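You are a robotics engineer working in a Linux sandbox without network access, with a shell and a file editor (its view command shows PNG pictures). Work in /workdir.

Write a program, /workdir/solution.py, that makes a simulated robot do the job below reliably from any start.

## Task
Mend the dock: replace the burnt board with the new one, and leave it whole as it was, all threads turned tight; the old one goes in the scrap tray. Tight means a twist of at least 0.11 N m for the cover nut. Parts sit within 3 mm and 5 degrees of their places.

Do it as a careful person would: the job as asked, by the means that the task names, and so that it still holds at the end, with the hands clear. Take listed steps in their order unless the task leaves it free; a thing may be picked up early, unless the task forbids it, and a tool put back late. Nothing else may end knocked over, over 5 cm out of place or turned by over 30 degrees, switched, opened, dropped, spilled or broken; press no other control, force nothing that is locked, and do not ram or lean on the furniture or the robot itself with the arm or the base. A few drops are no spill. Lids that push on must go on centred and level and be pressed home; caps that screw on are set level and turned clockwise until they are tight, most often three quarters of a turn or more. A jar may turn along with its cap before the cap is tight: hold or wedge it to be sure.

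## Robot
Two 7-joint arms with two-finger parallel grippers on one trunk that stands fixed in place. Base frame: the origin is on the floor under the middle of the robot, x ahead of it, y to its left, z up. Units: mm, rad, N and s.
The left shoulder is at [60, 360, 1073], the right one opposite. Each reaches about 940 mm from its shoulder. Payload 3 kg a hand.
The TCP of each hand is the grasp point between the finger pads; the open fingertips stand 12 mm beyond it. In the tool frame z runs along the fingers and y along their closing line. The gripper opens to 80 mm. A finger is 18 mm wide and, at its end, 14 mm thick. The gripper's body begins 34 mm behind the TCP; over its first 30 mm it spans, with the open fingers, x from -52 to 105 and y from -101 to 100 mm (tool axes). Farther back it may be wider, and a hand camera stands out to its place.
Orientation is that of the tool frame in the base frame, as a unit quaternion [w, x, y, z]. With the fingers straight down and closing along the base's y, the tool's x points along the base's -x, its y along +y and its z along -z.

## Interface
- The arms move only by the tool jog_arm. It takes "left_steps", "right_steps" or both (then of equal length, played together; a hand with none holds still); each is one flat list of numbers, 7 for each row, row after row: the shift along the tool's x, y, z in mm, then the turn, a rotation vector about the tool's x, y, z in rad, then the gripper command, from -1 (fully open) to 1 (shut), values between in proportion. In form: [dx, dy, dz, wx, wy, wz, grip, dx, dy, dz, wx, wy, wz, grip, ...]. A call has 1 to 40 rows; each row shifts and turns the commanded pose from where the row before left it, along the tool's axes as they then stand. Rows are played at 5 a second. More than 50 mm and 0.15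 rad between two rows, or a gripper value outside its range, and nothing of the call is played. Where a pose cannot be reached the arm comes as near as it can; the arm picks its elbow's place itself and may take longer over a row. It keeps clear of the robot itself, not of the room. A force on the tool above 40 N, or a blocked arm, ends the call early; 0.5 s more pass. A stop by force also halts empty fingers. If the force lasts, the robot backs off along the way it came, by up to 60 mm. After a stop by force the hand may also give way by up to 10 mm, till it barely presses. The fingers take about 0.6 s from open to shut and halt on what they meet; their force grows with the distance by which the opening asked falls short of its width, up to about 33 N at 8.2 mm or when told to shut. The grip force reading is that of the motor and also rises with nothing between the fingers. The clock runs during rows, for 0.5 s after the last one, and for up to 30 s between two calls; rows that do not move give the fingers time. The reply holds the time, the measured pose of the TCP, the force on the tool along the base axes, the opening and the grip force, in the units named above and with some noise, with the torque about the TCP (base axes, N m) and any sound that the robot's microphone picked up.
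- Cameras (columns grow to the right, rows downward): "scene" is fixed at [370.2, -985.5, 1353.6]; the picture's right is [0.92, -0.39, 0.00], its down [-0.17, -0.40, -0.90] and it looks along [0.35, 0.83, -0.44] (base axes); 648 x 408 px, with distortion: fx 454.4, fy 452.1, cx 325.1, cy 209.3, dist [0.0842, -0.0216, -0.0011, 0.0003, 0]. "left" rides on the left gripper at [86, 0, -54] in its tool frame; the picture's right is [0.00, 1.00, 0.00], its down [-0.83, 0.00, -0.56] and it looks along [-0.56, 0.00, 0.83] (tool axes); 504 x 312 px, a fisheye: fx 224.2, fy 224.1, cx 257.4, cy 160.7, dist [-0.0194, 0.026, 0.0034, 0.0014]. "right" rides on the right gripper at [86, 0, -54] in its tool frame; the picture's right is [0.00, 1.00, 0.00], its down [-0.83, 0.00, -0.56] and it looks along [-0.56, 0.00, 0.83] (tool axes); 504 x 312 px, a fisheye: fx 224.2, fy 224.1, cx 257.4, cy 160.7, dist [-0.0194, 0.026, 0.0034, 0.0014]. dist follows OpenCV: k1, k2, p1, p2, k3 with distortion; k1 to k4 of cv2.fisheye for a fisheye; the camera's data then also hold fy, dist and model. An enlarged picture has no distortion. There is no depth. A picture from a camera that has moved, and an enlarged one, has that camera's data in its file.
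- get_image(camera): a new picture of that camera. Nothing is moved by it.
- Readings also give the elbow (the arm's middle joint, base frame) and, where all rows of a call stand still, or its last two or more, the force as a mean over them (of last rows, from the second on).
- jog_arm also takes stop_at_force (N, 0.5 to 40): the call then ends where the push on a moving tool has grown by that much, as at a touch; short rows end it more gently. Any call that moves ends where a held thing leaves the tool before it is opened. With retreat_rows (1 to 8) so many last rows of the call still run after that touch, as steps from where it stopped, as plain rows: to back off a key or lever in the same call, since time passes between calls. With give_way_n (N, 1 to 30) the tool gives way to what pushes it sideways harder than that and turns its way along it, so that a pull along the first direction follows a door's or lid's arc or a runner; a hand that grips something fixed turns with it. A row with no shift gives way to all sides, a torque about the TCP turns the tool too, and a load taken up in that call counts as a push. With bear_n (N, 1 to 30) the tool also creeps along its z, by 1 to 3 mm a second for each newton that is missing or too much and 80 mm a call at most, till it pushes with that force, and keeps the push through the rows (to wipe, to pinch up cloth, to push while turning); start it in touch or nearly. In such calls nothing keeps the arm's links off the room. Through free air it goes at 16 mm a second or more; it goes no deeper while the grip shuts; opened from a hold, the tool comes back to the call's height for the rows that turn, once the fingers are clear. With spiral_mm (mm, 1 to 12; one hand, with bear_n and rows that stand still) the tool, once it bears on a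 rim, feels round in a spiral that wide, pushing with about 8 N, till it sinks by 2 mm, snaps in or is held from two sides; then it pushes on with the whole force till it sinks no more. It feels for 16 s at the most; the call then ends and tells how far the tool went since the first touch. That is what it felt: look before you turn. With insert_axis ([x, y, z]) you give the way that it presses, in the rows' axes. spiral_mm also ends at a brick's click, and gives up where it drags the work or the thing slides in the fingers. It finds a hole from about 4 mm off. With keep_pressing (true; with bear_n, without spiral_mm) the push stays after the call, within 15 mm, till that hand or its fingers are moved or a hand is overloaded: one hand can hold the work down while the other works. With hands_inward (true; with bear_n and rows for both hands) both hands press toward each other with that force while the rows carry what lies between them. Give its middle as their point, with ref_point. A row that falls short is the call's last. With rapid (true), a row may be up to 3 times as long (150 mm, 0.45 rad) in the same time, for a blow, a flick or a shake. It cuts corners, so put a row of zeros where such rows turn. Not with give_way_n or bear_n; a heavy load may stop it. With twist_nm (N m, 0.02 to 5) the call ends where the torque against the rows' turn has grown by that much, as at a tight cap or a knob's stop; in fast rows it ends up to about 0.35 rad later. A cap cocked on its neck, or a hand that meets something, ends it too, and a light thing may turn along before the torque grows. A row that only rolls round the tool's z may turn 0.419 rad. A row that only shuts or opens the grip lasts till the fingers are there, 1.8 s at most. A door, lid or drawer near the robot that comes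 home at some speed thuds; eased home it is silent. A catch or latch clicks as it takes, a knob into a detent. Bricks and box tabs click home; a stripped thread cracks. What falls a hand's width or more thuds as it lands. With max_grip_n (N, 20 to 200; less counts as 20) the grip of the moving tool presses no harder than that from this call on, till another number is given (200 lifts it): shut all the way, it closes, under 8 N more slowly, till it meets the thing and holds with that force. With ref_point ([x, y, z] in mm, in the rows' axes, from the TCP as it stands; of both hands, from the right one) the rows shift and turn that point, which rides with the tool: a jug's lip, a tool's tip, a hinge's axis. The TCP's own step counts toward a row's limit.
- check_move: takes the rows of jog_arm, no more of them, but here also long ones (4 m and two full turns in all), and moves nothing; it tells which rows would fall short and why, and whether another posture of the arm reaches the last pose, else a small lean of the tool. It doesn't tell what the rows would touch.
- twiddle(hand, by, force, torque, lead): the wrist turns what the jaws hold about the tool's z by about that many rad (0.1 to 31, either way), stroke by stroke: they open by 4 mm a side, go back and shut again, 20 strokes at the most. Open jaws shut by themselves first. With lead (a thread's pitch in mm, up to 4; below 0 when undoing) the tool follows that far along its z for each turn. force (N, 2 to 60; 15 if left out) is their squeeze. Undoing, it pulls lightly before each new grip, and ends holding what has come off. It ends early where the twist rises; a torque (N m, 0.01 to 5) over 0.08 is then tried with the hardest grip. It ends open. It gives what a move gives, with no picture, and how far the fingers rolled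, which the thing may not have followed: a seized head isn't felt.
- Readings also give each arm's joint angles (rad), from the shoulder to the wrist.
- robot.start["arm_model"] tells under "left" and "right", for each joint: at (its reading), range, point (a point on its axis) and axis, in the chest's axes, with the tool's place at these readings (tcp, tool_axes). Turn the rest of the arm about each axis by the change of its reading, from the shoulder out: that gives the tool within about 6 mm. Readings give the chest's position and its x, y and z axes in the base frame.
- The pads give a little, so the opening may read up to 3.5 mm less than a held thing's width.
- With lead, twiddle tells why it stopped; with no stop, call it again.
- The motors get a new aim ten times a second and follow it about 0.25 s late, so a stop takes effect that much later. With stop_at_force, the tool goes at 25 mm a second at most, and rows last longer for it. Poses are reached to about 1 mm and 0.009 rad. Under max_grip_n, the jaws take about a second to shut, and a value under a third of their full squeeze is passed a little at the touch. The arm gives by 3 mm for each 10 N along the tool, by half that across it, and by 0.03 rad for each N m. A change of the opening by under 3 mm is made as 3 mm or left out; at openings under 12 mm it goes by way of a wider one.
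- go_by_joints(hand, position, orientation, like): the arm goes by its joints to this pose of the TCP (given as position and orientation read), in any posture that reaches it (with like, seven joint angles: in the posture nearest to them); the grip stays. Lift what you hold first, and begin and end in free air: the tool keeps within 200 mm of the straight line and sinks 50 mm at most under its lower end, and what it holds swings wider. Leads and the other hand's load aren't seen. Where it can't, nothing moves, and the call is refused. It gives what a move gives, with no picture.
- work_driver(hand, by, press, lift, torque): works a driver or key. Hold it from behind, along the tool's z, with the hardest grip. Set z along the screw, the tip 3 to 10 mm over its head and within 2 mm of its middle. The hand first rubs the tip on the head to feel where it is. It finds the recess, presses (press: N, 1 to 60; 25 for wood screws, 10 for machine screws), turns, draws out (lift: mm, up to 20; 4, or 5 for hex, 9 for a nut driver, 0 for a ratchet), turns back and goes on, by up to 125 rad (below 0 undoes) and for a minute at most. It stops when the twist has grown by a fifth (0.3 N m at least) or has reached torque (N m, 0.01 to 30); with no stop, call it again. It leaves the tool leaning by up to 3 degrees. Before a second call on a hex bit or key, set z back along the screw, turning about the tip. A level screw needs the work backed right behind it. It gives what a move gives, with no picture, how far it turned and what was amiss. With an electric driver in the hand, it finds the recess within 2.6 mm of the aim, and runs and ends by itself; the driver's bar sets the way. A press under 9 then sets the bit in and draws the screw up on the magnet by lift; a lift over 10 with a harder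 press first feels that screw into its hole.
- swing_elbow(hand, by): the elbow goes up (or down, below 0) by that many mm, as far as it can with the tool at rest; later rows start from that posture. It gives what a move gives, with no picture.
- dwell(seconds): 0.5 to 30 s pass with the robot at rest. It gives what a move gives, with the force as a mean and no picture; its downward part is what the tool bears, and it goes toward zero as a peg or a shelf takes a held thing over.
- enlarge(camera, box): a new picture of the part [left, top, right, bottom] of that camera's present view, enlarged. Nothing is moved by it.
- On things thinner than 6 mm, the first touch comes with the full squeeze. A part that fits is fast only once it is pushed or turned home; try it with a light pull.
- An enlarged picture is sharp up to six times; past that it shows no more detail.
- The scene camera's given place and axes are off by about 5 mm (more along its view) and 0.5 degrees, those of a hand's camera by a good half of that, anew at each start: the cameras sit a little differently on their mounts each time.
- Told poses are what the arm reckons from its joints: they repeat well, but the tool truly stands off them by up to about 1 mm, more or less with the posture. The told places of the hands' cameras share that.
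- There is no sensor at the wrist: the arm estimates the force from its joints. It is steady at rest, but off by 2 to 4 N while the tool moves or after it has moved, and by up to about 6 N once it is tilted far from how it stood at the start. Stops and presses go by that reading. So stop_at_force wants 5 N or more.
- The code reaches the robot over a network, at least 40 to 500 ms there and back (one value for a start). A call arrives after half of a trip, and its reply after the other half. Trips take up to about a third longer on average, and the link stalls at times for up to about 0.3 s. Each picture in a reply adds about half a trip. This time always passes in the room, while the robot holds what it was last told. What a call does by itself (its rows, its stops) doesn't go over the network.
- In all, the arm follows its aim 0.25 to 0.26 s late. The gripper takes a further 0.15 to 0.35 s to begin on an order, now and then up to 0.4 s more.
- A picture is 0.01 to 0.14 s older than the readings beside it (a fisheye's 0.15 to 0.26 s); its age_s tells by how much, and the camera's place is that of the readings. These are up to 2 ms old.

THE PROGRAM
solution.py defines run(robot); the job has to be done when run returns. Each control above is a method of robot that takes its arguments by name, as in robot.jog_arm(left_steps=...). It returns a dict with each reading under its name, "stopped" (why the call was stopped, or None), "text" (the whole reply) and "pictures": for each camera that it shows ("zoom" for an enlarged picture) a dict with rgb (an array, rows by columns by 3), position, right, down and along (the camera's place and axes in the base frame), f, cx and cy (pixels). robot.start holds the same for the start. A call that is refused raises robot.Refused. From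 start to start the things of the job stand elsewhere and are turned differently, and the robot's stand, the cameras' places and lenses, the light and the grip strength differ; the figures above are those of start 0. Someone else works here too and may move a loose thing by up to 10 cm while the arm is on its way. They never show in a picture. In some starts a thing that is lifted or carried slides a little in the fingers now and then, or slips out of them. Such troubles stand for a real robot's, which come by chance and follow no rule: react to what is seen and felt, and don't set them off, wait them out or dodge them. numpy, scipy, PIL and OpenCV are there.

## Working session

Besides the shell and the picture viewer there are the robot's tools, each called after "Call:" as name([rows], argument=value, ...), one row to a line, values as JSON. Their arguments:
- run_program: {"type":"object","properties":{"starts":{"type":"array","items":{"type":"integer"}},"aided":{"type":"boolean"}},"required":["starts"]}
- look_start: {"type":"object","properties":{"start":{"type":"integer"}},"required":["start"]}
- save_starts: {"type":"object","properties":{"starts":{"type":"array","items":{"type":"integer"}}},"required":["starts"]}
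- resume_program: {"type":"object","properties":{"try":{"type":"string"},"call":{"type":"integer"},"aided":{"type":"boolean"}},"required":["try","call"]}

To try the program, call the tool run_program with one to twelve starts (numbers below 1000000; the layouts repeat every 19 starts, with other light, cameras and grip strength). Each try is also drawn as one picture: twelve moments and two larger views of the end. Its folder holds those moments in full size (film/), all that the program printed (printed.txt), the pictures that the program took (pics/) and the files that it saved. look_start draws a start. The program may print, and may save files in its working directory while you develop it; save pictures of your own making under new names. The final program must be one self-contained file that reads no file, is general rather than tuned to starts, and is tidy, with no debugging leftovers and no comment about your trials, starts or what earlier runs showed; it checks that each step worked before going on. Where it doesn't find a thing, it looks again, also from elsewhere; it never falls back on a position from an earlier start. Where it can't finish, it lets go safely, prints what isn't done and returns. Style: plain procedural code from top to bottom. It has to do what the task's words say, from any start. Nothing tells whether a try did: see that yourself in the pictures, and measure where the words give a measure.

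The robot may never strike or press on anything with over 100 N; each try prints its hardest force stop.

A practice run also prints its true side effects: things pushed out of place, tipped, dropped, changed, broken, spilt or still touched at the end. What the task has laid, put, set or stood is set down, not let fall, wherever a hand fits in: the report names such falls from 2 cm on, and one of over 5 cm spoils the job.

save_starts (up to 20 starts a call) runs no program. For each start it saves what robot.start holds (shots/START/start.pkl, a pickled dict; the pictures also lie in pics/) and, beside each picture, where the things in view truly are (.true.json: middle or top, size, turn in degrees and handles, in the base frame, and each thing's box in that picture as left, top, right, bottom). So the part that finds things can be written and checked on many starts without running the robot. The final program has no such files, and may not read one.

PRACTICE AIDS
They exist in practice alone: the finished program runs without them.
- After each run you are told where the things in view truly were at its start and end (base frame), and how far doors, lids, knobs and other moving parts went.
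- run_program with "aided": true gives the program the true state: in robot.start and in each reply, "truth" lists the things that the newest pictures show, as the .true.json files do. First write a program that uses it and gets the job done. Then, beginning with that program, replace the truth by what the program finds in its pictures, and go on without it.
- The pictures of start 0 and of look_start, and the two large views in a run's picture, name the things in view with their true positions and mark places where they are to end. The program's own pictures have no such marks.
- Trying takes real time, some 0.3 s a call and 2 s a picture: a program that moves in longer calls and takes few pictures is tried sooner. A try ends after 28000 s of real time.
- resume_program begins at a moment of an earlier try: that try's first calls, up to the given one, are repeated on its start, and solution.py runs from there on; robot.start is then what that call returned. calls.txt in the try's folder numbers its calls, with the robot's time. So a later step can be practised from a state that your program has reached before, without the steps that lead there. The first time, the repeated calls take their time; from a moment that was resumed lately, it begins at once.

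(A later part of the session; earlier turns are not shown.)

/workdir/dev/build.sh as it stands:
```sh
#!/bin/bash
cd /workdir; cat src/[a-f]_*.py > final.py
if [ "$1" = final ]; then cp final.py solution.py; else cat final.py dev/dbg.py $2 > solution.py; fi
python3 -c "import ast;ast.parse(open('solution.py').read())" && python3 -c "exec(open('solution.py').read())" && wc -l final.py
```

```bash
cd /workdir && cat src/e_look.py
```

```text
# ---------------------------------------------------------------- finding things

SURE, CLEAR = 0.5, 0.8      # the scores from which a fit counts as the thing, and needs no second try
BENCH_GUESS = 850.0


def look(hand, corners=None):
    """A picture from the hand's camera; enlarged around the corners, if given."""
    own = hands[hand]
    picture = None
    if corners is not None:
        lens = dict(own["lens"], told=hand_pose(hand) @ own["camera"], mount=own["mount"])
        pixels = to_pixels(lens, corners)
        least, most = np.clip(pixels.min(axis=0) - 12, 0, own["size"]), np.clip(pixels.max(axis=0) + 12, 0, own["size"])
        if (most - least).min() > 20:
            middle, half = (least + most) / 2, np.maximum((most - least) / 2, 42)
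            window = np.r_[np.maximum(middle - half, 0), np.minimum(middle + half, own["size"])]
            picture = call("enlarge", camera=hand, box=[int(value) for value in window])["pictures"]["zoom"]
    if picture is None:
        picture = call("get_image", camera=hand)["pictures"][hand]
    return make_view(picture, hand_pose(hand), jaw_width(hand), own["mount"], own["cast"])


def look_past_load(hand, corners=None):
    own, view = hands[hand], look(hand, corners)
    for solid in shapes[own["load"]]["solid"]:
        view = hide(view, carry_points(hand_pose(hand) @ own["hold"], solid["corners"] * 1.03))
    return view


def look_closely(hand, name, corners, yaws, height):
    """Enlarged pictures of the corners from that height above them, at the yaws or as near as leaves the sight free."""
    point, inner = [*corners[:, :2].mean(axis=0), corners[:, 2].max() + height], (corners + corners.mean(axis=0)) / 2
    others = [solid for other, place in places.items() if other != name for solid in moved(shapes[other]["solid"], place)]
    views, used = [], []
    for yaw in yaws:
        choices = []
        for swing in range(-180, 180, 30):
            stand = within_reach(hand, pose_at(point, yaw + swing), 5.0)
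            hidden = np.mean(first_hits(others, (stand @ hands[hand]["camera"])[:3, 3], inner)[1] < 0.9)
            barred = roll_left(hand, stand) < 4 or any(abs(wrap(yaw + swing - other)) < 45 for other in used)
            choices.append((abs(swing) + 300 * hidden + 1000 * barred, stand))
        stand = min(choices, key=lambda choice: choice[0])[1]
        travel(hand, stand)
        used.append(yaw_of(stand))
        views.append(look(hand, corners))
    return views


def two_sides(hand, pose, last=None):
    """Two yaws at right angles that the wrist can take over this pose, ending with the last if that is given."""
    middle = middle_yaw(hand, pose)
    yaw = middle + np.clip(wrap((yaw_of(hands[hand]["aim"]) if last is None else last) - middle), -150, 150)
    other = yaw - 90 * np.sign(yaw - middle + 1e-6)
    return (yaw, other) if last is None else (other, yaw)


def overview(hand, point, yaw=0.0):
    """A wide picture of the bench around a point."""
    stand = pose_at([*point[:2], mat_height() + 190], yaw) @ pose_at([-70, 0, 0])
    set_jaws(hand, 80)
    travel(hand, within_reach(hand, stand, 20.0))
    return look(hand)


def fit_shape(views, shape, guess, height_spread=4.0, slant=None):
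    slant = slant or shape["slant"]
    spread = [3, 3, height_spread, slant, slant, 3 if shape["period"] else 0.01]
    return fit_from(views, shape["model"], guess, spread, guess if tilt_of(guess) > 4 else levelled(guess))


def candidates(views, shape, around, span, heights):
    """Poses at which the colours suggest this shape, with how well they match, the likeliest first."""
    found, yaws = [], np.arange(0, shape["period"] or 1, 5.0 if np.ptp(shape["corners"]) > 30 else 15.0)
    for height in heights:
        for pose in sweep(views, shape["rough"], [*around[:2], height], span, yaws, 4):
            found.append((colour_match(views, shape["rough"], pose), pose))
    kept = []
    for match, pose in sorted(found, key=lambda item: -item[0]):
        if match > 0.2 and all(np.abs(offset_between(pose, other)).max() > 12 for _, other in kept):
            kept.append((match, pose))
    return kept


def nearest_turn(name, pose):
    """Of the turns that look alike, the one nearest to the last known."""
    change = wrap(yaw_of(pose) - yaw_of(places.get(name, pose)))
    return pose @ pose_at([0, 0, 0], 180 * (shapes[name]["period"] == 180 and abs(change) > 90))


def hide_twin(views, name):
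    """The views with the other nut masked, if the thing is a nut."""
    for other, place in places.items():
        if other != name and other not in lost and SHAPES[other] is SHAPES[name]:
            views = [hide(view, carry_points(place, shapes[other]["corners"] * 1.12)) for view in views]
    return views


def could_rest(name, shape, pose):
    """Whether a thing could lie like this: not too steeply, and on the ground or over something known."""
    height = carry_points(pose, shape["corners"])[:, 2].min() - mat_height()
    borne = height < 20 or any(apart(pose, place) < 130 for other, place in places.items() if other != name)
    return tilt_of(pose) < 40 and height > -25 and borne


def identify(views, name, around, heights, options=None):
    """The best fit near a point among the ways in which the thing can lie: score, shape and pose."""
    views, best = hide_twin(views, name), (0.0, SHAPES[name][0], None)
    for shape in options or SHAPES[name]:
        guesses = poses_by_holes(views) if shape["model"] is SHIELD else []
        guesses += [pose for _, pose in candidates(views, shape, around, 36, heights)[:3]]
        for slant in (shape["slant"], 12.0)[:1 + ("grip" in shape)]:
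            for guess in guesses:
                if best[0] >= CLEAR and (best[1] is shape or best[1]["period"] and not best[1]["doubt"]):
                    break
                pose, score = fit_shape(views, shape, guess, 5.0, slant)
                score -= 0.006 * max(0.0, tilt_of(pose) - 15)
                if (score - shape["doubt"] > best[0] - best[1]["doubt"] + 0.02 * (slant > shape["slant"])
                        and could_rest(name, shape, pose)):
                    best = score, shape, pose
    return best


def recognise(views, name, guess):
    """The thing's pose if the views show it at or near the guess, else None. A loose part may have tipped over."""
    shape = shapes[name]
    pose, score = fit_shape(hide_twin(views, name), shape, guess)
    if score < CLEAR:
        options = [shape] if is_upright(name) and not is_aside(name) else None
        other = identify(views, name, guess[:3, 3], [guess[2, 3]], options)
        if other[0] - other[1]["doubt"] > score - shape["doubt"] + 0.06:
            score, shape, pose = other
    if score < SURE + shape["doubt"] / 2:
        return None
    shapes[name] = shape
    return nearest_turn(name, pose)


def space_around(name, point):
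    """The corners of a box that holds the thing, however it lies near the point."""
    half = np.abs(SHAPES[name][0]["corners"][:, :2]).max() + 20
    tallest = max(shape["corners"][:, 2].max() for shape in SHAPES[name])
    return point + corners_of([box(0, 0, 2 * half, 2 * half, -5, tallest + 5)])


def search(hand, name, around):
    """Look for a thing from several places, farther afield each time, and note where and how it lies."""
    dock, loose = places["housing"][:3, 3], "grip" in SHAPES[name][0]
    far, near = (mat_height() + np.array(steps if loose else [0]) for steps in ([-3, 12, 36], [-8, 0, 8, 16, 27, 39]))
    sideways = -90.0 * SIDES[hand]
    for point, yaw, span in ((around, 0, 140), (around, sideways, 140), (around + [90, 0, 0], 0, 200),
                             (dock, 0, 300), (dock + [0, 250, 0], 0, 300), (dock + [60, -100, 0], sideways, 300)):
        views = hide_twin([overview(hand, point, yaw)], name)
        hints = sorted((hint for shape in SHAPES[name] for hint in candidates(views, shape, point, span, far)),
                       key=lambda hint: np.linalg.norm(hint[1][:2, 3] - around[:2]) / 1000 - hint[0])
        spots, fits = [dock] * (name == "shield"), []
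        for _, pose in hints:
            if len(spots) < 5 and all(np.linalg.norm(pose[:2, 3] - spot[:2]) > 25 for spot in spots):
                spots.append(pose[:3, 3])
        for spot in spots:
            fits.append(identify([look(hand, space_around(name, spot))], name, spot, far))
            if fits[-1][0] >= CLEAR and not fits[-1][1]["doubt"]:
                break
        fits = sorted((fit for fit in fits if fit[0] > SURE - 0.15), key=lambda fit: fit[1]["doubt"] - fit[0])
        for score, shape, pose in fits[:3]:
            if loose and not (score >= CLEAR and shape["period"] and not shape["doubt"]):
                space = space_around(name, pose[:3, 3])
                views = look_closely(hand, name, space, two_sides(hand, pose), max(30.0, np.ptp(space[:, 0]) / 2))
                score, shape, pose = identify(views, name, pose[:3, 3], near)
            if score >= SURE + shape["doubt"] / 2:
                shapes[name] = shape
                note_place(name, nearest_turn(name, pose))
                lost.discard(name)
                return
    raise Stuck(f"the {name} was not found")


def locate(hand, name, yaw=None):
    """Measure a thing from close by, a small one from two sides. If it is not seen, search and look from another side."""
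    swings = [0, 45, -45, 90, -90, 0, 180]
    for _ in range(len(swings)):
        guess, corners = places[name], corners_at(name)
        if np.ptp(shapes[name]["corners"]) < 30:
            yaws = two_sides(hand, guess, yaw)
        else:
            turns = [yaw_of(guess), yaw_of(guess) + 180] if yaw is None else [yaw]
            yaws = [max(turns, key=lambda angle: min(40, roll_left(hand, pose_at(guess[:3, 3], angle))))]
        views = look_closely(hand, name, corners, np.add(yaws, swings[0]), 42.0 if len(yaws) == 1 else 32.0)
        pose = recognise(views, name, guess)
        if pose is None:
            search(hand, name, guess[:3, 3])
            if apart(places[name], guess) < 8:
                swings.pop(0)
            continue
        note_place(name, pose)
        if apart(pose, guess) < 4 and abs(wrap(yaw_of(pose) - yaw_of(guess))) < 5:
            return pose
    raise Stuck(f"the {name} could not be measured")


def note_place(name, pose):
    """Note a thing's pose; what is in the dock moves with the housing."""
    if name == "housing":
        pose = levelled(pose)
        for part in [part for part in seats if is_seated(part, 3.0)]:
            places[part] = pose @ inverse(places[name]) @ places[part]
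    if name in ledges and apart(pose, places[name]) > 2:
        del ledges[name]
    places[name] = pose


def seat_of(name):
    return places["housing"] @ seats[name]


def resting_pose(name):
    return places[name] if tilt_of(places[name]) > 2.5 else levelled(places[name])


def is_upright(name):
    return shapes[name] is SHAPES[name][0]


def is_seated(name, slack=1.0):
    period = shapes[name]["period"]
    shift = carry_points(inverse(seat_of(name)), places[name][:3, 3])
    twist = wrap(yaw_of(places[name]) - yaw_of(seat_of(name)), period) if period else 0.0
    return (name not in lost and is_upright(name) and np.hypot(*shift[:2]) < 2.0 * slack and abs(shift[2]) < 2.0 * slack
            and tilt_of(places[name]) < 2.5 * slack and abs(twist) < 3 * slack)


def is_aside(name):
    x, y, _ = carry_points(inverse(places["housing"]), corners_at(name)).T
    return name not in lost and (x.min() > 68 or x.max() < -68 or y.min() > 48 or y.max() < -48)


def locate_dock():
    """Measure the dock, by its cover while that is on, else by its rim. Gives the hand that did it."""
    hand = use(best_hand(places["housing"]))
    if is_seated("cover", 3.0):
        before = places["cover"]
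        housing = locate(hand, "cover") @ inverse(before) @ places["housing"]
        places["cover"] = before
        note_place("housing", housing)
    elif is_aside("cover"):
        locate(hand, "housing")
    return hand


def fit_between_fingers(hand, name, guess):
    """The pose of a part between the fingers, which fix all but its slide and its swing; None if it is not seen."""
    view = look(hand, corners_at(name, guess))
    if shapes[name]["period"]:
        spreads = [2, 0.3, 2, 0.3, 2, 0.3], [6, 0.3, 6, 0.3, 12, 0.3]
        loose = [10, 0.6, 10, 0.5, 20, 0.5]
    else:
        spreads = [0.2, 0.2, 2, 0.05, 0.05, 0.01], [0.2, 0.2, 5, 0.05, 0.05, 0.01]
        loose = [0.05, 0.05, 6, 0.05, 0.05, 0.01]
    best = None, SURE - 0.1
    for spread in spreads:
        best = max(best, fit_from([view], shapes[name]["model"], guess, spread, None, loose), key=lambda fit: fit[1])
        if best[1] > CLEAR - 0.1:
            break
    return best[0]


def close_range_bias(hand, name):
    """With the open fingers around a part: the step from where it lies to where it seems to lie from so near."""
    place = resting_pose(name)
    seen = fit_between_fingers(hand, name, place)
    return inverse(place) @ seen if seen is not None and apart(seen, place) < 2.5 else np.eye(4)


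def measure_hold(hand):
    """Measure how the load sits in the fingers."""
    own = hands[hand]
    name, pose = own["load"], hand_pose(hand)
    seen = fit_between_fingers(hand, name, pose @ own["hold"] @ own["bias"])
    if seen is None:
        raise Setback(f"the {name} was not seen in the fingers")
    own["hold"] = inverse(pose) @ seen @ inverse(own["bias"])
    if np.linalg.norm(offset_between(own["first hold"], own["hold"]) * [1 / 10, 0, 1 / 12, 0, 1 / 8, 0]) > 1:
        raise Setback(f"the {name} has slid too far in the fingers")


def is_still_there(hand, model, pose, corners):
    """With the load in hand, check that something level has not moved."""
    spread = [1.5, 1.5, 0.05, 0.02, 0.02, 0.01 if model is STUD else 1.0]
    found, score = fit_from([look_past_load(hand, corners)], model, pose, spread)
    return score > SURE - 0.12 and apart(found, pose) < 1.8


def find_dock(hand):
    """Find the closed dock from high up and note where its parts must be."""
    rest, cover = parking(hand), shapes["cover"]
    for bench in BENCH_GUESS + np.array([0, -40, 40, -80, 80]):
        for lookout in ([30, -400, -40], [130, -250, -40], [130, -480, -10]):
            stand = pose_at(rest[:3, 3] + lookout)
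            go(hand, stand)
            for _, guess in candidates([look(hand)], cover, stand[:3, 3] + [200, 0, 0], 300,
                                       [bench + MAT_THICKNESS + RIM_HEIGHT])[:5]:
                pose, score = fit_shape([look(hand, corners_at("cover", guess))], cover, guess, 10.0)
                if tilt_of(pose) < 4 and score > SURE + 0.1:
                    places["housing"] = pose_at(pose[:3, 3] - [0, 0, RIM_HEIGHT], wrap(yaw_of(pose) + 90, 180) - 90)
                    seats.update({"cover": pose_at([0, 0, RIM_HEIGHT]), "shield": pose_at([0, 0, 4.8]),
                                  "burnt board": pose_at([0, 0, 10]), "left nut": pose_at([-STUD_X, 0, COVER_TOP]),
                                  "right nut": pose_at([STUD_X, 0, COVER_TOP])})
                    places.update({name: seat_of(name) for name in seats})
                    return
    raise Stuck("the dock was not found")


def calibrate(hand):
    """Find the camera's true mount by looking at the dock while the wrist rolls."""
    own = hands[hand]
    name = "housing" if is_aside("cover") else "cover"
    set_jaws(hand, 80)
    for _ in range(4):
        cameras, poses = [], []
        stand = within_reach(hand, raised(places["housing"], 98), 25.0)
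        for roll in (0, 100, 50, -50, -100):
            travel(hand, pose_at(stand[:3, 3], middle_yaw(hand, stand) + roll))
            view = look(hand, corners_at(name))
            pose = recognise([view], name, places[name])
            if pose is not None:
                cameras.append(view["told"])
                poses.append(pose)
        if len(poses) >= 3:
            pose, mount, misfit = solve_mount(cameras, poses)
            if misfit < 1.5:
                break
        else:
            before = places[name]
            search(hand, name, before[:3, 3])
            pose = places[name]
            places["cover"] = before if name == "cover" else places["cover"]
        note_place("housing", pose_at([*pose[:2, 3], mat_height()], yaw_of(pose)))
    else:
        raise Stuck(f"the {hand} camera could not be calibrated")
    housing = raised(pose, -RIM_HEIGHT if name == "cover" else 0)
    rise = mat_height() - housing[2, 3] if any(other["calibrated"] for other in hands.values()) else 0.0
    own.update(mount=mount, calibrated=True)
    raise_camera(hand, rise)
    note_place("housing", raised(housing, rise))


def raise_camera(hand, rise):
    own = hands[hand]
    own["mount"] = inverse(own["camera"]) @ raised(own["camera"] @ own["mount"], rise)


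def feel_height():
    """Touch the cover with the fingertips, which settles how high the camera sits on the hand."""
    for _ in range(3):
        hand = locate_dock()
        set_jaws(hand, 70)
        touch = raised(places["housing"], COVER_TOP + FINGERTIP)
        if abs(wrap(yaw_of(touch) - yaw_of(hand_pose(hand)))) > 90:
            touch = touch @ pose_at([0, 0, 0], 180)
        go(hand, raised(touch, 35))
        rise = lower(hand, raised(touch, -14), slow=26.0) - 14
        go(hand, raised(touch, 45))
        if abs(rise) < 12:
            raise_camera(hand, rise)
            note_place("housing", raised(places["housing"], rise))
            return
    raise Stuck("the cover was not felt where it was seen")


# ---------------------------------------------------------------- free places

CELL = 3.0


def map_ground(hand):
    """A grid over the work area: its points, which of them are bare, and which of those are on the mat."""
    dock = places["housing"][:3, 3]
    grid = np.stack(np.meshgrid(np.arange(-240, 150, CELL), np.arange(-240, 600, CELL), [0.0], indexing="ij"), -1)
    grid = grid[:, :, 0] + dock
    mat, wood, pad = np.zeros((3,) + grid.shape[:2], np.uint8)
    for offset in (0, 280):
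        view = overview(hand, dock + [-20, offset, 0])
        for ground, colour, height in ((mat, "mat", 0), (wood, "wood", -MAT_THICKNESS), (pad, "pink", PAD_THICKNESS)):
            ground |= sample(likeness(view, colour, 1.0) * view["seen"], to_pixels(view, grid + [0, 0, height])) > 0.5
    near = np.ones((5, 5), np.uint8)
    ground = dict(grid=grid, mat=np.float32(mat), bare=mat | wood | (cv2.dilate(mat, near) & cv2.dilate(wood, near)))
    ledges["mat"] = grid[(mat & cv2.dilate(wood, near)) > 0] - [0, 0, 2]
    ledges["pad"] = grid[cv2.morphologyEx(pad, cv2.MORPH_OPEN, near) > 0] + [0, 0, PAD_THICKNESS - 1]
    for name in places:
        occupy(ground, corners_at(name))
    return ground


def occupy(ground, corners):
    cells = (corners[:, 1::-1] - ground["grid"][0, 0, 1::-1]) / CELL
    cv2.fillConvexPoly(ground["bare"], cv2.convexHull(np.round(cells).astype(np.int32)), 0)


def free_spots(ground, half, yaws):
    """Costs and poses at which a rectangle of these half sides lies on bare mat or bench, the handiest first."""
    grid, axis = ground["grid"], np.arange(-48, 49) * CELL
    room = cv2.distanceTransform(np.pad(ground["bare"], 1), cv2.DIST_L2, 5)[1:-1, 1:-1] * CELL
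    from_mat = cv2.distanceTransform(np.uint8(ground["mat"] == 0), cv2.DIST_L2, 5) * CELL
    cells = np.stack(np.meshgrid(axis, axis, [0.0], indexing="ij"), -1)[:, :, 0]
    from_edge = grid[..., 0] - grid[ground["bare"].argmax(axis=0), 0, 0]
    spots = []
    for rank, yaw in enumerate(yaws):
        area = (np.abs(carry_points(pose_at([0, 0, 0], -yaw), cells)[..., :2]) <= np.add(half, 1)).all(axis=-1)
        margin = cv2.erode(room, area.astype(np.uint8), borderValue=0)
        on_mat = cv2.filter2D(ground["mat"], -1, np.float32(area / area.sum()))
        cost = (np.linalg.norm(grid[..., :2] - places["housing"][:2, 3], axis=-1) - 6 * np.minimum(margin, 20)
                + 3 * np.maximum(60 - from_edge, 0) + 40 * rank
                + 20 * np.maximum(15 - cv2.erode(from_mat, area.astype(np.uint8)), 0) * (on_mat <= 0.005)
                + 400 * ((on_mat > 0.005) & (on_mat < 0.995)) + 800 * ((on_mat > 0.005) & (on_mat < 0.62)))
        for i, j in 2 * np.argwhere(margin[::2, ::2] >= 3):
            spots.append((cost[i, j], grid[i, j] - [0, 0, MAT_THICKNESS * (on_mat[i, j] < 0.005)], yaw))
    return ((cost, pose_at(point, yaw)) for cost, point, yaw in sorted(spots, key=lambda spot: spot[0]))
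```

```bash
cd /workdir && cat src/f_job.py
```

```text
# ---------------------------------------------------------------- planning grasps
# A way to take a part names the hand, the jaws' turn, width and opening, and the hand's pose on the part (grip).
# Where the square grasp is blocked or out of reach, the hand pitches, rolls, rises or slides along the part.

VARIANTS = sorted(((abs(pitch) / 4 + rise / 2 + 2 * abs(slide), abs(roll) / 3, pitch, roll, rise, slide)
                   for pitch in (0, -3, 3, -6, 6, -10, 10, -16, 16, -24, 24, -32, 32)
                   for roll in (0, -3, 3, -6, 6, -10, 10) for rise in (0, 2, 4, 6) for slide in (0, -0.5, 0.5, -1, 1)),
                  key=lambda item: item[0] + item[1])
SHIFTS = [(0, 0), (-0.7, 0), (0.7, 0), (0, 0.6), (0, -0.6), (-1.4, 0), (1.4, 0), (-0.7, 0.6), (0.7, -0.6), (-0.7, -0.6),
          (0.7, 0.6), (0, 1.2), (0, -1.2)]
NEARLY_SQUARE, PAD_DEPTH, TIPPING_LEAN, TIPPING_ROOM = 2.6, 6.0, -33.0, (100.0, 20.0)


def square_ways(name):
    shape = shapes[name]
    return [dict(hand=hand, shape=shape, width=width, opening=opening, rank=rank, odd=0.0, ease=0.0,
                 turn=turn + more, grip=pose_at(shape["grip"], turn + more))
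            for hand in hands for rank, (turn, width, opening) in enumerate(shape["jaws"])
            for more in np.arange(0, 360, 180 if shape["period"] else 22.5)]


def plan_grasp(name, way, *ignored):
    """The way with the nearest grasp that fits the part as it lies, or None."""
    hand, shape, place, points = way["hand"], shapes[name], resting_pose(name), known_points(name, *ignored)
    points = points[(np.linalg.norm(points - place[:3, 3], axis=1) < 170)]
    middle = pose_at(np.subtract(shape["grip"], [0, 0, PAD_DEPTH]), way["turn"])
    tips = [[i * FINGER_HALF_WIDTH, j * (way["opening"] / 2 + FINGER_THICKNESS), -FINGERTIP] for i in (-1, 1) for j in (-1, 1)]
    if reach_left(hand, place) < -100 or roll_left(hand, place @ middle) < 6:
        return None
    for odd, rolled, pitch, roll, rise, slide in VARIANTS:
        pads = middle @ turned([0, pitch, 0], [slide * way["width"] / 4, 0, rise])
        local = pads @ turned([roll, 0, 0]) @ pose_at([0, 0, PAD_DEPTH])
        pose = place @ local
        if (tilt_of(pose) < 30 and carry_points(local, tips)[:, 2].min() > shape["floor"] + 0.5
                and carry_points(pose, tips)[:, 2].min() > corners_at(name, place)[:, 2].min() + 0.5
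                and carry_points(pose, BODY_CORNERS)[:, 2].min() > mat_height() + 10
                and can_work(hand, pose, points, way["opening"])):
            ease = (min(reach_left(hand, pose), 20) + min(roll_left(hand, pose), 40) / 8
                    + 6 * (hand == state["working"]) - 4 * (odd + rolled + way["rank"]))
            return dict(way, pose=pose, grip=pads @ pose_at([0, 0, PAD_DEPTH]), odd=odd, ease=ease)
    return None


def ways_to_take(name, *ignored):
    """The ways in which the part can be taken where it lies, the easiest first."""
    ways = [way for way in (plan_grasp(name, way, *ignored) for way in square_ways(name)) if way]
    return sorted(ways, key=lambda way: -way["ease"])


def serves_at(way, place, points, spare=0.0):
    return can_work(way["hand"], place @ way["grip"], points, way["opening"], spare)


def footprint(way):
    """Half the sides of the ground that the part and the open fingers need."""
    fingers = np.abs(way["grip"][:2, :2]) @ [FINGER_HALF_WIDTH, way["opening"] / 2 + FINGER_THICKNESS]
    return np.maximum(np.abs(way["shape"]["corners"][:, :2]).max(axis=0), fingers)


def first_spot(ground, name, way, yaws, also=lambda spot: True, room=(0, 0)):
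    """The cost and the pose of the handiest free place, with some room around it, on which this way can set the part."""
    points = known_points(name)
    for reach, spare, share in ((40, 7, 1.0), (7, 0, 0.3)):
        for cost, spot in free_spots(ground, footprint(way) + np.multiply(room, share), yaws):
            if reach_left(way["hand"], spot @ way["grip"]) >= reach and serves_at(way, spot, points, spare) and also(spot):
                return cost, spot
    return np.inf, None


def choose_spot(name, ways, yaws=None, also=lambda spot: True, room=(0, 0)):
    """One of the ways, and a free place on which it can set the part down, which is None if there is none.

    Room is kept for the large parts that are still in the dock.
    """
    ground = map_ground(state["working"])
    for large in ("cover", "shield"):
        if name.endswith("nut") and is_seated(large, 3.0) and "new board" not in seats:
            plain = next(way for way in square_ways(large) if way["hand"] == max(
                hands, key=lambda hand: min(20, reach_left(hand, raised(places["housing"], 40)))))
            _, spot = first_spot(ground, large, plain, [yaw_of(places[large])])
            if spot is not None:
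                occupy(ground, carry_points(spot, corners_of([box(0, 0, *(2 * footprint(plain) + 10), 0, 1)])))
    found = {}
    for way in ways:
        if found.get(way["hand"], [np.inf])[0] == np.inf:
            cost, spot = first_spot(ground, name, way, all_yaws(name, way) if yaws is None else yaws, also, room)
            found[way["hand"]] = cost - 20 * way["ease"], way, spot
    return min(found.values(), key=lambda choice: choice[0])[1:]


def all_yaws(name, way):
    """Turns for a part that is set aside: as it was in the dock, or those that suit the hand."""
    if name in ("cover", "shield") and is_upright(name):
        return yaw_of(places["housing"]) + np.array([0, 180, 90, -90])
    return np.array([0, -45, 45, -90, 90, 180]) * SIDES[way["hand"]] - way["turn"]


# ---------------------------------------------------------------- handling parts

def close_on(name, way, spare, measured=False):
    """Go down on the part, close the fingers and lift it a little.

    spare: where it goes after a setback; measured: whether its hold is going to be measured.
    """
    hand, grasp, own = way["hand"], way["pose"], hands[way["hand"]]
    set_jaws(hand, way["opening"])
    travel(hand, grasp @ pose_at([0, 0, 25]))
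    above = own["aim"]
    go(hand, grasp @ pose_at([0, 0, 22]), step=4.0, guarded=True)
    go(hand, grasp @ pose_at([0, 0, 6]), step=4.0, guarded=True)
    if lower(hand, grasp) > 3.0:
        tips = [[x, side * (way["opening"] / 2 + y), -FINGERTIP] for x in (-8, 0, 8) for y in (5, 13) for side in (-1, 1)]
        ledges[name] = np.r_[ledges.get(name, np.zeros((0, 3))), carry_points(hand_pose(hand), tips)]
        go(hand, above)
        raise Setback(f"the fingers met something on their way down to the {name}")
    own["bias"] = close_range_bias(hand, name) if measured else np.eye(4)
    set_jaws(hand, 0)
    if abs(jaw_width(hand) - way["width"]) > 3:
        set_jaws(hand, way["opening"])
        go(hand, above)
        lost.add(name)
        raise Setback(f"the fingers did not close on the {name}")
    off = offset_between(grasp, hand_pose(hand)) * ([1, 0, 1, 0, 1, 0] if shapes[name]["period"] else [0, 0, 1, 0, 0, 0])
    hold = inverse(nudged(way["grip"], off[None])[0])
    own.update({"load": name, "hold": hold, "first hold": hold, "width": way["width"], "opening": way["opening"],
                "spare": spare})
    lift(hand, shapes[name].get("entry", 0) + 4)


def take(name, way, spare=None, measured=False):
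    """Measure the part once more and take it."""
    before = places[name]
    now = locate(use(way["hand"]), name, yaw_of(way["pose"]))
    fresh = plan_grasp(name, way) if shapes[name] is way["shape"] and apart(now, before) < 10 else None
    if fresh is None or fresh["odd"] > way["odd"] + (1.6 if shapes[name]["period"] else 0.8):
        raise Setback(f"the {name} lies otherwise than planned for")
    close_on(name, fresh, levelled(places[name]) if spare is None else spare, measured)


def set_down(hand, spot):
    """Carry the load to a level place, lower it till it rests and let go."""
    own = hands[hand]
    name, goal = own["load"], spot @ inverse(own["hold"])
    if not can_work(hand, goal, known_points(name), 0.0):
        goal = within_reach(hand, levelled(goal))
    travel(hand, goal)
    lower(hand, goal, beyond=14.0, slow=8.0)
    let_go(hand)
    places[name] = pose_at([*places[name][:2, 3], spot[2, 3]], yaw_of(places[name]))


def put_back(hand):
    """After a setback, lay whatever the hand still holds on its spare place."""
    for _ in range(2):
        try:
            if hands[hand]["load"]:
                set_down(hand, hands[hand]["spare"])
        except Setback as setback:
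            print(f"Setback: {setback}.")


def move_to_spot(name, ways, yaws=None, also=lambda spot: True, room=(0, 0)):
    way, spot = choose_spot(name, ways, yaws, also, room)
    if spot is None:
        raise Stuck(f"there is no free place for the {name}")
    take(name, way, spot)
    set_down(way["hand"], spot)
    locate(way["hand"], name)


def make_room(name):
    """Move away a loose part that keeps the hand from this one."""
    loose = sorted((other for other in places if other != name and "grip" in shapes[other] and is_aside(other)),
                   key=lambda other: apart(places[other], places[name]))
    for count, other in enumerate(loose, 1):
        ways = ways_to_take(other) if ways_to_take(name, *loose[:count]) else []
        if ways:
            move_to_spot(other, ways, also=lambda spot: apart(spot, places[name]) > 150)
            raise Setback(f"the {other} lay in the way of the {name}")
    raise Stuck(f"no hand can take the {name} where it lies")


def way_to(name, wanted):
    """A wanted way to take the part; the part is moved to where there is one, if need be."""
    for _ in range(3):
        ways = ways_to_take(name) or make_room(name)
        for way in ways:
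            if wanted(way):
                use(way["hand"])
                return way
        ends, points = [way for way in square_ways(name) if wanted(way)], known_points(name)
        if not ends:
            raise Stuck(f"no hand reaches the place for the {name}")
        move_to_spot(name, ways, also=lambda spot: any(
            reach_left(end["hand"], spot) > 20 and serves_at(end, spot, points) for end in ends))
    raise Stuck(f"the {name} could not be brought within reach")


def turn_over(name):
    """Tip a fallen part onto its next side: take it with the hand leaning one way, set it down leaning the other."""
    hand, shape, points = "left", shapes[name], known_points(name)
    point, lean = shape["tipping"]
    grip = turned([0, TIPPING_LEAN, 0], point)

    def has_room(place, spare=6.0):
        return reach_left(hand, place) > 45 + 2 * spare and all(
            can_work(hand, pose, points, 60, spare) for pose in (place @ grip, raised(place @ turned([0, lean, 0], point), 5)))

    move_to_spot(name, [way_to(name, lambda way: way["hand"] == hand)], [90.0], has_room, TIPPING_ROOM)
    if shapes[name] is not shape:
        return
    place = pose_at(places[name][:3, 3], 90 + wrap(yaw_of(places[name]) - 90, shape["period"] or 0.01))
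    if abs(wrap(yaw_of(place) - 90)) > 20 or not has_room(place, 0.0):
        raise Setback(f"the {name} did not stay where it was to be turned over")
    _, width, opening = shape["jaws"][0]
    close_on(name, dict(hand=hand, pose=place @ grip, grip=grip, width=width, opening=opening), place)
    way = poses_between(hand, hands[hand]["aim"], place @ turned([0, lean, 0], point), 100.0)
    low = np.r_[corners_at(name, hands[hand]["hold"]), BODY_CORNERS, [[9, 0, -12], [-9, 0, -12]]]
    way = [raised(pose, place[2, 3] + 5 - carry_points(pose, low)[:, 2].min()) for pose in way]
    go(hand, *way)
    lower(hand, raised(way[-1], -5), beyond=5.0, slow=8.0)
    let_go(hand)
    go(hand, raised(hands[hand]["aim"], 50), raised(place, 130))
    places[name] = place
    lost.add(name)


def spot_in_tray(name, way):
    """Where this way can lay the part in the tray, best with the hand's bulky side over the dock; or None."""
    tray, points, corners = places["tray"], known_points(name), shapes[name]["corners"]
    x, y, _ = tray[:3, 3] - places["housing"][:3, 3]
    offsets, spots = np.arange(-20, 21, 4), []
    for swing in (0, -10, 10, -20, 20, -40, 40):
        for point in carry_points(tray, [[i, j, TRAY_FLOOR[2]] for i in offsets for j in offsets]):
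            spot = pose_at(point, np.degrees(np.arctan2(y, x)) + swing - way["turn"])
            room = (TRAY_FLOOR[:2] - np.abs(carry_points(inverse(tray) @ spot, corners)[:, :2])).min()
            if room >= 4:
                spots.append((min(room, 14) + min(reach_left(way["hand"], spot @ way["grip"]), 20) - abs(swing) / 5, spot))
    roomy = dict(way, opening=way["opening"] + 4)
    return next((spot for _, spot in sorted(spots, key=lambda spot: -spot[0]) if serves_at(roomy, spot, points)), None)


def lay_in_tray(name, way):
    """Lay the load in the tray, after making sure that the tray has not moved."""
    hand, tray = way["hand"], levelled(places["tray"])
    spot = spot_in_tray(name, dict(way, grip=inverse(hands[hand]["hold"])))
    if spot is not None:
        travel(hand, raised(spot @ inverse(hands[hand]["hold"]), 30))
        seen, score = fit_from([look_past_load(hand)], TRAY, tray, [3, 3, 0.05, 0.02, 0.02, 2])
        if score > SURE and apart(seen, tray) < 4:
            return set_down(hand, spot)
    lost.add("tray")
    raise Setback("the tray was not where it had been seen")


def push_home(hand, name, seat):
    """Lower the load into its seat. Where it lands on something, try a little aside, away from an end that rose."""
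    own, entry = hands[hand], shapes[name]["entry"]
    shifts = [np.array(shift) for shift in SHIFTS]
    while shifts:
        shift = shifts.pop(0)
        goal = seat @ pose_at([*shift, 0]) @ inverse(own["hold"])
        align(hand, raised(goal, entry + 2.5))
        if lower(hand, goal, beyond=2.0, slow=entry + 3) < 1.5:
            return
        lift(hand, goal[2, 3] + entry + 7 - own["aim"][2, 3])
        before = own["hold"]
        measure_hold(hand)
        about_x, about_y = offset_between(before, own["hold"])[3:5]
        if np.hypot(about_x, about_y) > 1.5:
            shifts = [other for other in shifts if (other - shift) @ unit(np.array([about_y, -about_x])) > 0.3]
    raise Setback(f"the {name} did not go into its place")


def fit_in_dock(hand, name):
    """Carry the load over the housing, make sure of both, and put the one into the other."""
    own, entry, seat = hands[hand], shapes[name]["entry"], seat_of(name)
    goal = seat @ inverse(own["hold"])
    if name == "cover":
        travel(hand, within_reach(hand, raised(goal, entry + 6) @ pose_at([18, 0, 0])))
    else:
        travel(hand, raised(goal, RIM_HEIGHT + 6 - seats[name][2, 3]))
    measure_hold(hand)
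    if not is_still_there(hand, HOUSING, places["housing"], corners_at("housing")):
        raise Setback("the dock was not where it had been seen")
    goal = seat @ inverse(own["hold"])
    go(hand, raised(goal, max(own["aim"][2, 3] - goal[2, 3], entry + 6)), step=5.0)
    if name != "cover":
        if lower(hand, raised(goal, entry + 7)) > 2:
            lift(hand, 10)
            raise Setback(f"the {name} met something on its way in")
        measure_hold(hand)
    push_home(hand, name, seat)
    let_go(hand)


def grip_nut_on_stud(hand, name):
    set_jaws(hand, shapes[name]["jaws"][0][2])
    grasp = pose_at(places[name][:3, 3] + shapes[name]["grip"], yaw_of(hands[hand]["aim"]))
    align(hand, raised(grasp, 13))
    if lower(hand, grasp) > 2.5:
        go(hand, raised(grasp, 30))
        raise Setback("the fingers met something on their way down to the nut")


def twiddle(hand, by, **options):
    reply = call("twiddle", hand=hand, by=by, force=30, lead=THREAD_PITCH * np.sign(by), **options)
    hands[hand].update(aim=hand_pose(hand), grip=1 - jaw_width(hand) / 40)
    return reply["stopped"] or ""


# ---------------------------------------------------------------- the steps of the job
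# Each step makes one attempt and gives whether a last look showed it done.

TIGHT = 0.25        # N m asked of the wrist, well over the 0.11 that counts as tight


def is_on_stud(name):
    return is_upright(name) and apart(places[name], seat_of(name)) < 4 and places[name][2, 3] > mat_height() + 30


def is_in_tray(name):
    x, y, z = carry_points(inverse(places["tray"]), corners_at(name)).T
    return np.abs(x).max() < TRAY_FLOOR[0] + 4 and np.abs(y).max() < TRAY_FLOOR[1] + 4 and z.min() < TRAY_FLOOR[2] + 5


def lies_free(name):
    """Whether the part lies beside the dock and reaches over no other thing."""
    outlines = {thing: cv2.convexHull(np.float32(corners_at(thing)[:, :2])) for thing in places}
    return is_aside(name) and all(cv2.intersectConvexConvex(outlines[name], outline)[0] < 1
                                  for thing, outline in outlines.items() if thing != name)


def set_aside(name):
    if not lies_free(name):
        locate_dock()
        ways = ways_to_take(name) or make_room(name)
        move_to_spot(name, [way for way in ways if way["odd"] <= NEARLY_SQUARE] or ways)
    return lies_free(name)


def unscrew(name):
    if not is_on_stud(name):
        return set_aside(name)
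    hand = use(best_hand(seat_of(name)))
    way, spot = choose_spot(name, [way for way in square_ways(name) if way["hand"] == hand][:1])
    if spot is None:
        raise Stuck(f"there is no free place for the {name}")
    locate_dock()
    locate(use(hand), name)
    if not is_on_stud(name):
        return False
    grip_nut_on_stud(hand, name)
    own = hands[hand]
    for _ in range(5):
        twiddle(hand, -31)
        if jaw_width(hand) < way["width"] + 2.5:
            break
    else:
        go(hand, raised(own["aim"], 30))
        raise Setback(f"the {name} did not come off")
    own.update(load=name, grip=1.0, hold=inverse(way["grip"]), width=way["width"], opening=way["opening"], spare=spot)
    set_down(hand, spot)
    locate(hand, name)
    return lies_free(name)


def scrap(name):
    if "new board" not in seats:
        hand = locate_dock()
        turn = yaw_of(inverse(places["housing"]) @ locate(hand, name))
        seats["new board"] = seats[name] = seats[name] @ pose_at([0, 0, 0], 180 * round(turn / 180))
        search(hand, "tray", places["tray"][:3, 3])
    if not is_in_tray(name):
        way = way_to(name, lambda way: spot_in_tray(name, way) is not None)
        take(name, way, None if is_aside(name) else choose_spot(name, [way])[1])
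        lay_in_tray(name, way)
        locate(way["hand"], name, yaw_of(hands[way["hand"]]["aim"]))
    if not is_in_tray(name):
        lost.add("tray")
    return is_in_tray(name)


def check_scrap(name):
    hand = use(best_hand(places["tray"]))
    search(hand, "tray", places["tray"][:3, 3])
    locate(hand, name)
    return scrap(name)


def way_to_seat(name):
    """A nearly square way to take the part, with which the hand can also put it into its seat."""
    seat, points = seat_of(name), known_points(name)
    enough = min(20, max(reach_left(hand, seat) for hand in hands))
    return way_to(name, lambda way: way["odd"] <= (NEARLY_SQUARE if shapes[name]["period"] else 0)
                  and reach_left(way["hand"], seat) >= enough
                  and (not shapes[name]["period"] or serves_at(way, seat, points)))


def fit(name):
    slack = 1.3 if name == "cover" else 1.0
    if not is_upright(name):
        turn_over(name)
    elif not is_aside(name) and not is_seated(name, slack):
        set_aside(name)
    elif is_aside(name):
        locate_dock()
        way = way_to_seat(name)
        spare = choose_spot(name, [way])[1] if tilt_of(places[name]) > 6 else None
        locate(way["hand"], "housing", yaw_of(seat_of(name) @ way["grip"]))
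        take(name, way, spare, measured=True)
        fit_in_dock(way["hand"], name)
        if name != "cover":
            locate(way["hand"], "housing")
        locate(way["hand"], name)
    return is_seated(name, slack)


def put_nut_on_stud(name):
    """Set the nut on the tip of its stud. Gives the hand, which still holds it."""
    way = way_to_seat(name)
    hand, seat = way["hand"], seat_of(name)
    corners = carry_points(seat, corners_of(NUT))
    views = look_closely(hand, "housing", corners, two_sides(hand, seat), 32.0)
    stud, score = fit_from(views, STUD, seat, [2, 2, 0.5, 0.02, 0.02, 0.01])
    stud = stud if score >= SURE else seat
    take(name, way, measured=True)
    yaw = yaw_of(hands[hand]["aim"])
    tip = STUD_TOP - COVER_TOP
    travel(hand, within_reach(hand, pose_at(stud[:3, 3], yaw) @ pose_at([8, 0, tip + 6 + shapes[name]["grip"][2]])))
    measure_hold(hand)
    if not (is_still_there(hand, STUD, stud, corners) or is_still_there(hand, COVER, places["cover"], corners_at("cover"))):
        raise Setback(f"the stud for the {name} was not where it had been seen")
    yaw = yaw_of(hands[hand]["aim"] @ hands[hand]["hold"])
    push_home(hand, name, pose_at(stud[:3, 3] + [0, 0, tip - shapes[name]["entry"]], yaw))
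    places[name], hands[hand]["load"] = hand_pose(hand) @ hands[hand]["hold"], None
    return hand


def screw_on(name):
    if not is_upright(name):
        turn_over(name)
        return False
    if not is_aside(name) and not is_on_stud(name):
        set_aside(name)
        return False
    locate_dock()
    if is_on_stud(name):
        hand = use(best_hand(seat_of(name)))
        locate(hand, name)
        if not is_on_stud(name):
            return False
        grip_nut_on_stud(hand, name)
    else:
        hand = put_nut_on_stud(name)
    tight = any("rose to the torque" in twiddle(hand, 31, torque=TIGHT) for _ in range(4))
    set_jaws(hand, shapes[name]["jaws"][0][2])
    go(hand, within_reach(hand, raised(hands[hand]["aim"], 30)), step=10.0)
    places[name] = seat_of(name)
    locate_dock()
    locate(use(hand), name)
    if is_on_stud(name) and places[name][2, 3] > seat_of(name)[2, 3] + 1.5:
        unscrew(name)
    return tight and is_on_stud(name)


def attempts(step, name):
    """Run a step until it reports that it is done, first finding whatever has gone astray."""
    for _ in range(12):
        try:
            for thing in sorted(lost):
                search(use(best_hand(places[thing])), thing, places[thing][:3, 3])
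            if step(name):
                return
        except Setback as setback:
            print(f"Setback: {setback}.")
            put_back(state["working"])
    raise Stuck(f"the {name} could not be handled")


def prepare(robot):
    state.update({"robot": robot, "readings": dict(robot.start), "working": "left", "right end": -np.inf})
    for memory in (places, seats, lost, ledges):
        memory.clear()
    shapes.update({name: ways[0] for name, ways in SHAPES.items()})
    chest = pose_at(robot.start["chest position"])
    chest[:3, :3] = np.transpose(robot.start["chest axes"])
    for hand in SIDES:
        picture = robot.start["pictures"][hand]
        hands[hand] = dict(aim=hand_pose(hand), grip=-1.0, load=None, calibrated=False, mount=np.eye(4),
                           posture=list(robot.start[hand + "_joint angles"]),
                           shoulder=carry_points(chest, robot.start["arm_model"][hand]["point"][0]),
                           camera=inverse(hand_pose(hand)) @ told_pose(picture), lens=lens_of(picture),
                           size=picture["rgb"].shape[1::-1], cast=colour_cast(np.asarray(picture["rgb"])))


def survey():
    """Find the dock, calibrate the hand that works at it, and find the tray and the new board."""
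    park("right")
    find_dock("left")
    state["right end"] = places["housing"][1, 3] - 220
    feel_height()
    dock = places["housing"][:3, 3]
    search(state["working"], "tray", dock + [0, -80, 0])
    state["right end"] = min(places["tray"][1, 3] - 84, dock[1] - 170)
    search(use("left"), "new board", dock + [0, 140, 0])


def run(robot):
    prepare(robot)
    steps = [("unscrew the left nut", unscrew, "left nut"), ("unscrew the right nut", unscrew, "right nut"),
             ("lift off the cover", set_aside, "cover"), ("lift off the shield", set_aside, "shield"),
             ("scrap the burnt board", scrap, "burnt board"), ("fit the new board", fit, "new board"),
             ("put back the shield", fit, "shield"), ("put back the cover", fit, "cover"),
             ("tighten the left nut", screw_on, "left nut"), ("tighten the right nut", screw_on, "right nut"),
             ("check the scrap tray", check_scrap, "burnt board")]
    try:
        survey()
        while steps:
            attempts(*steps[0][1:])
            steps.pop(0)
        print("The dock is mended.")
    except (Stuck, Setback, robot.Refused) as trouble:
        print(f"Stopped: {trouble}. Not done: {'; '.join(step[0] for step in steps)}.")
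        put_back(state["working"])
    park(state["working"])
```

```bash
cd /workdir && cp -r src dev/src_v4 && dev/build.sh dbg dev/drop.py
```

```text
1812 final.py
```

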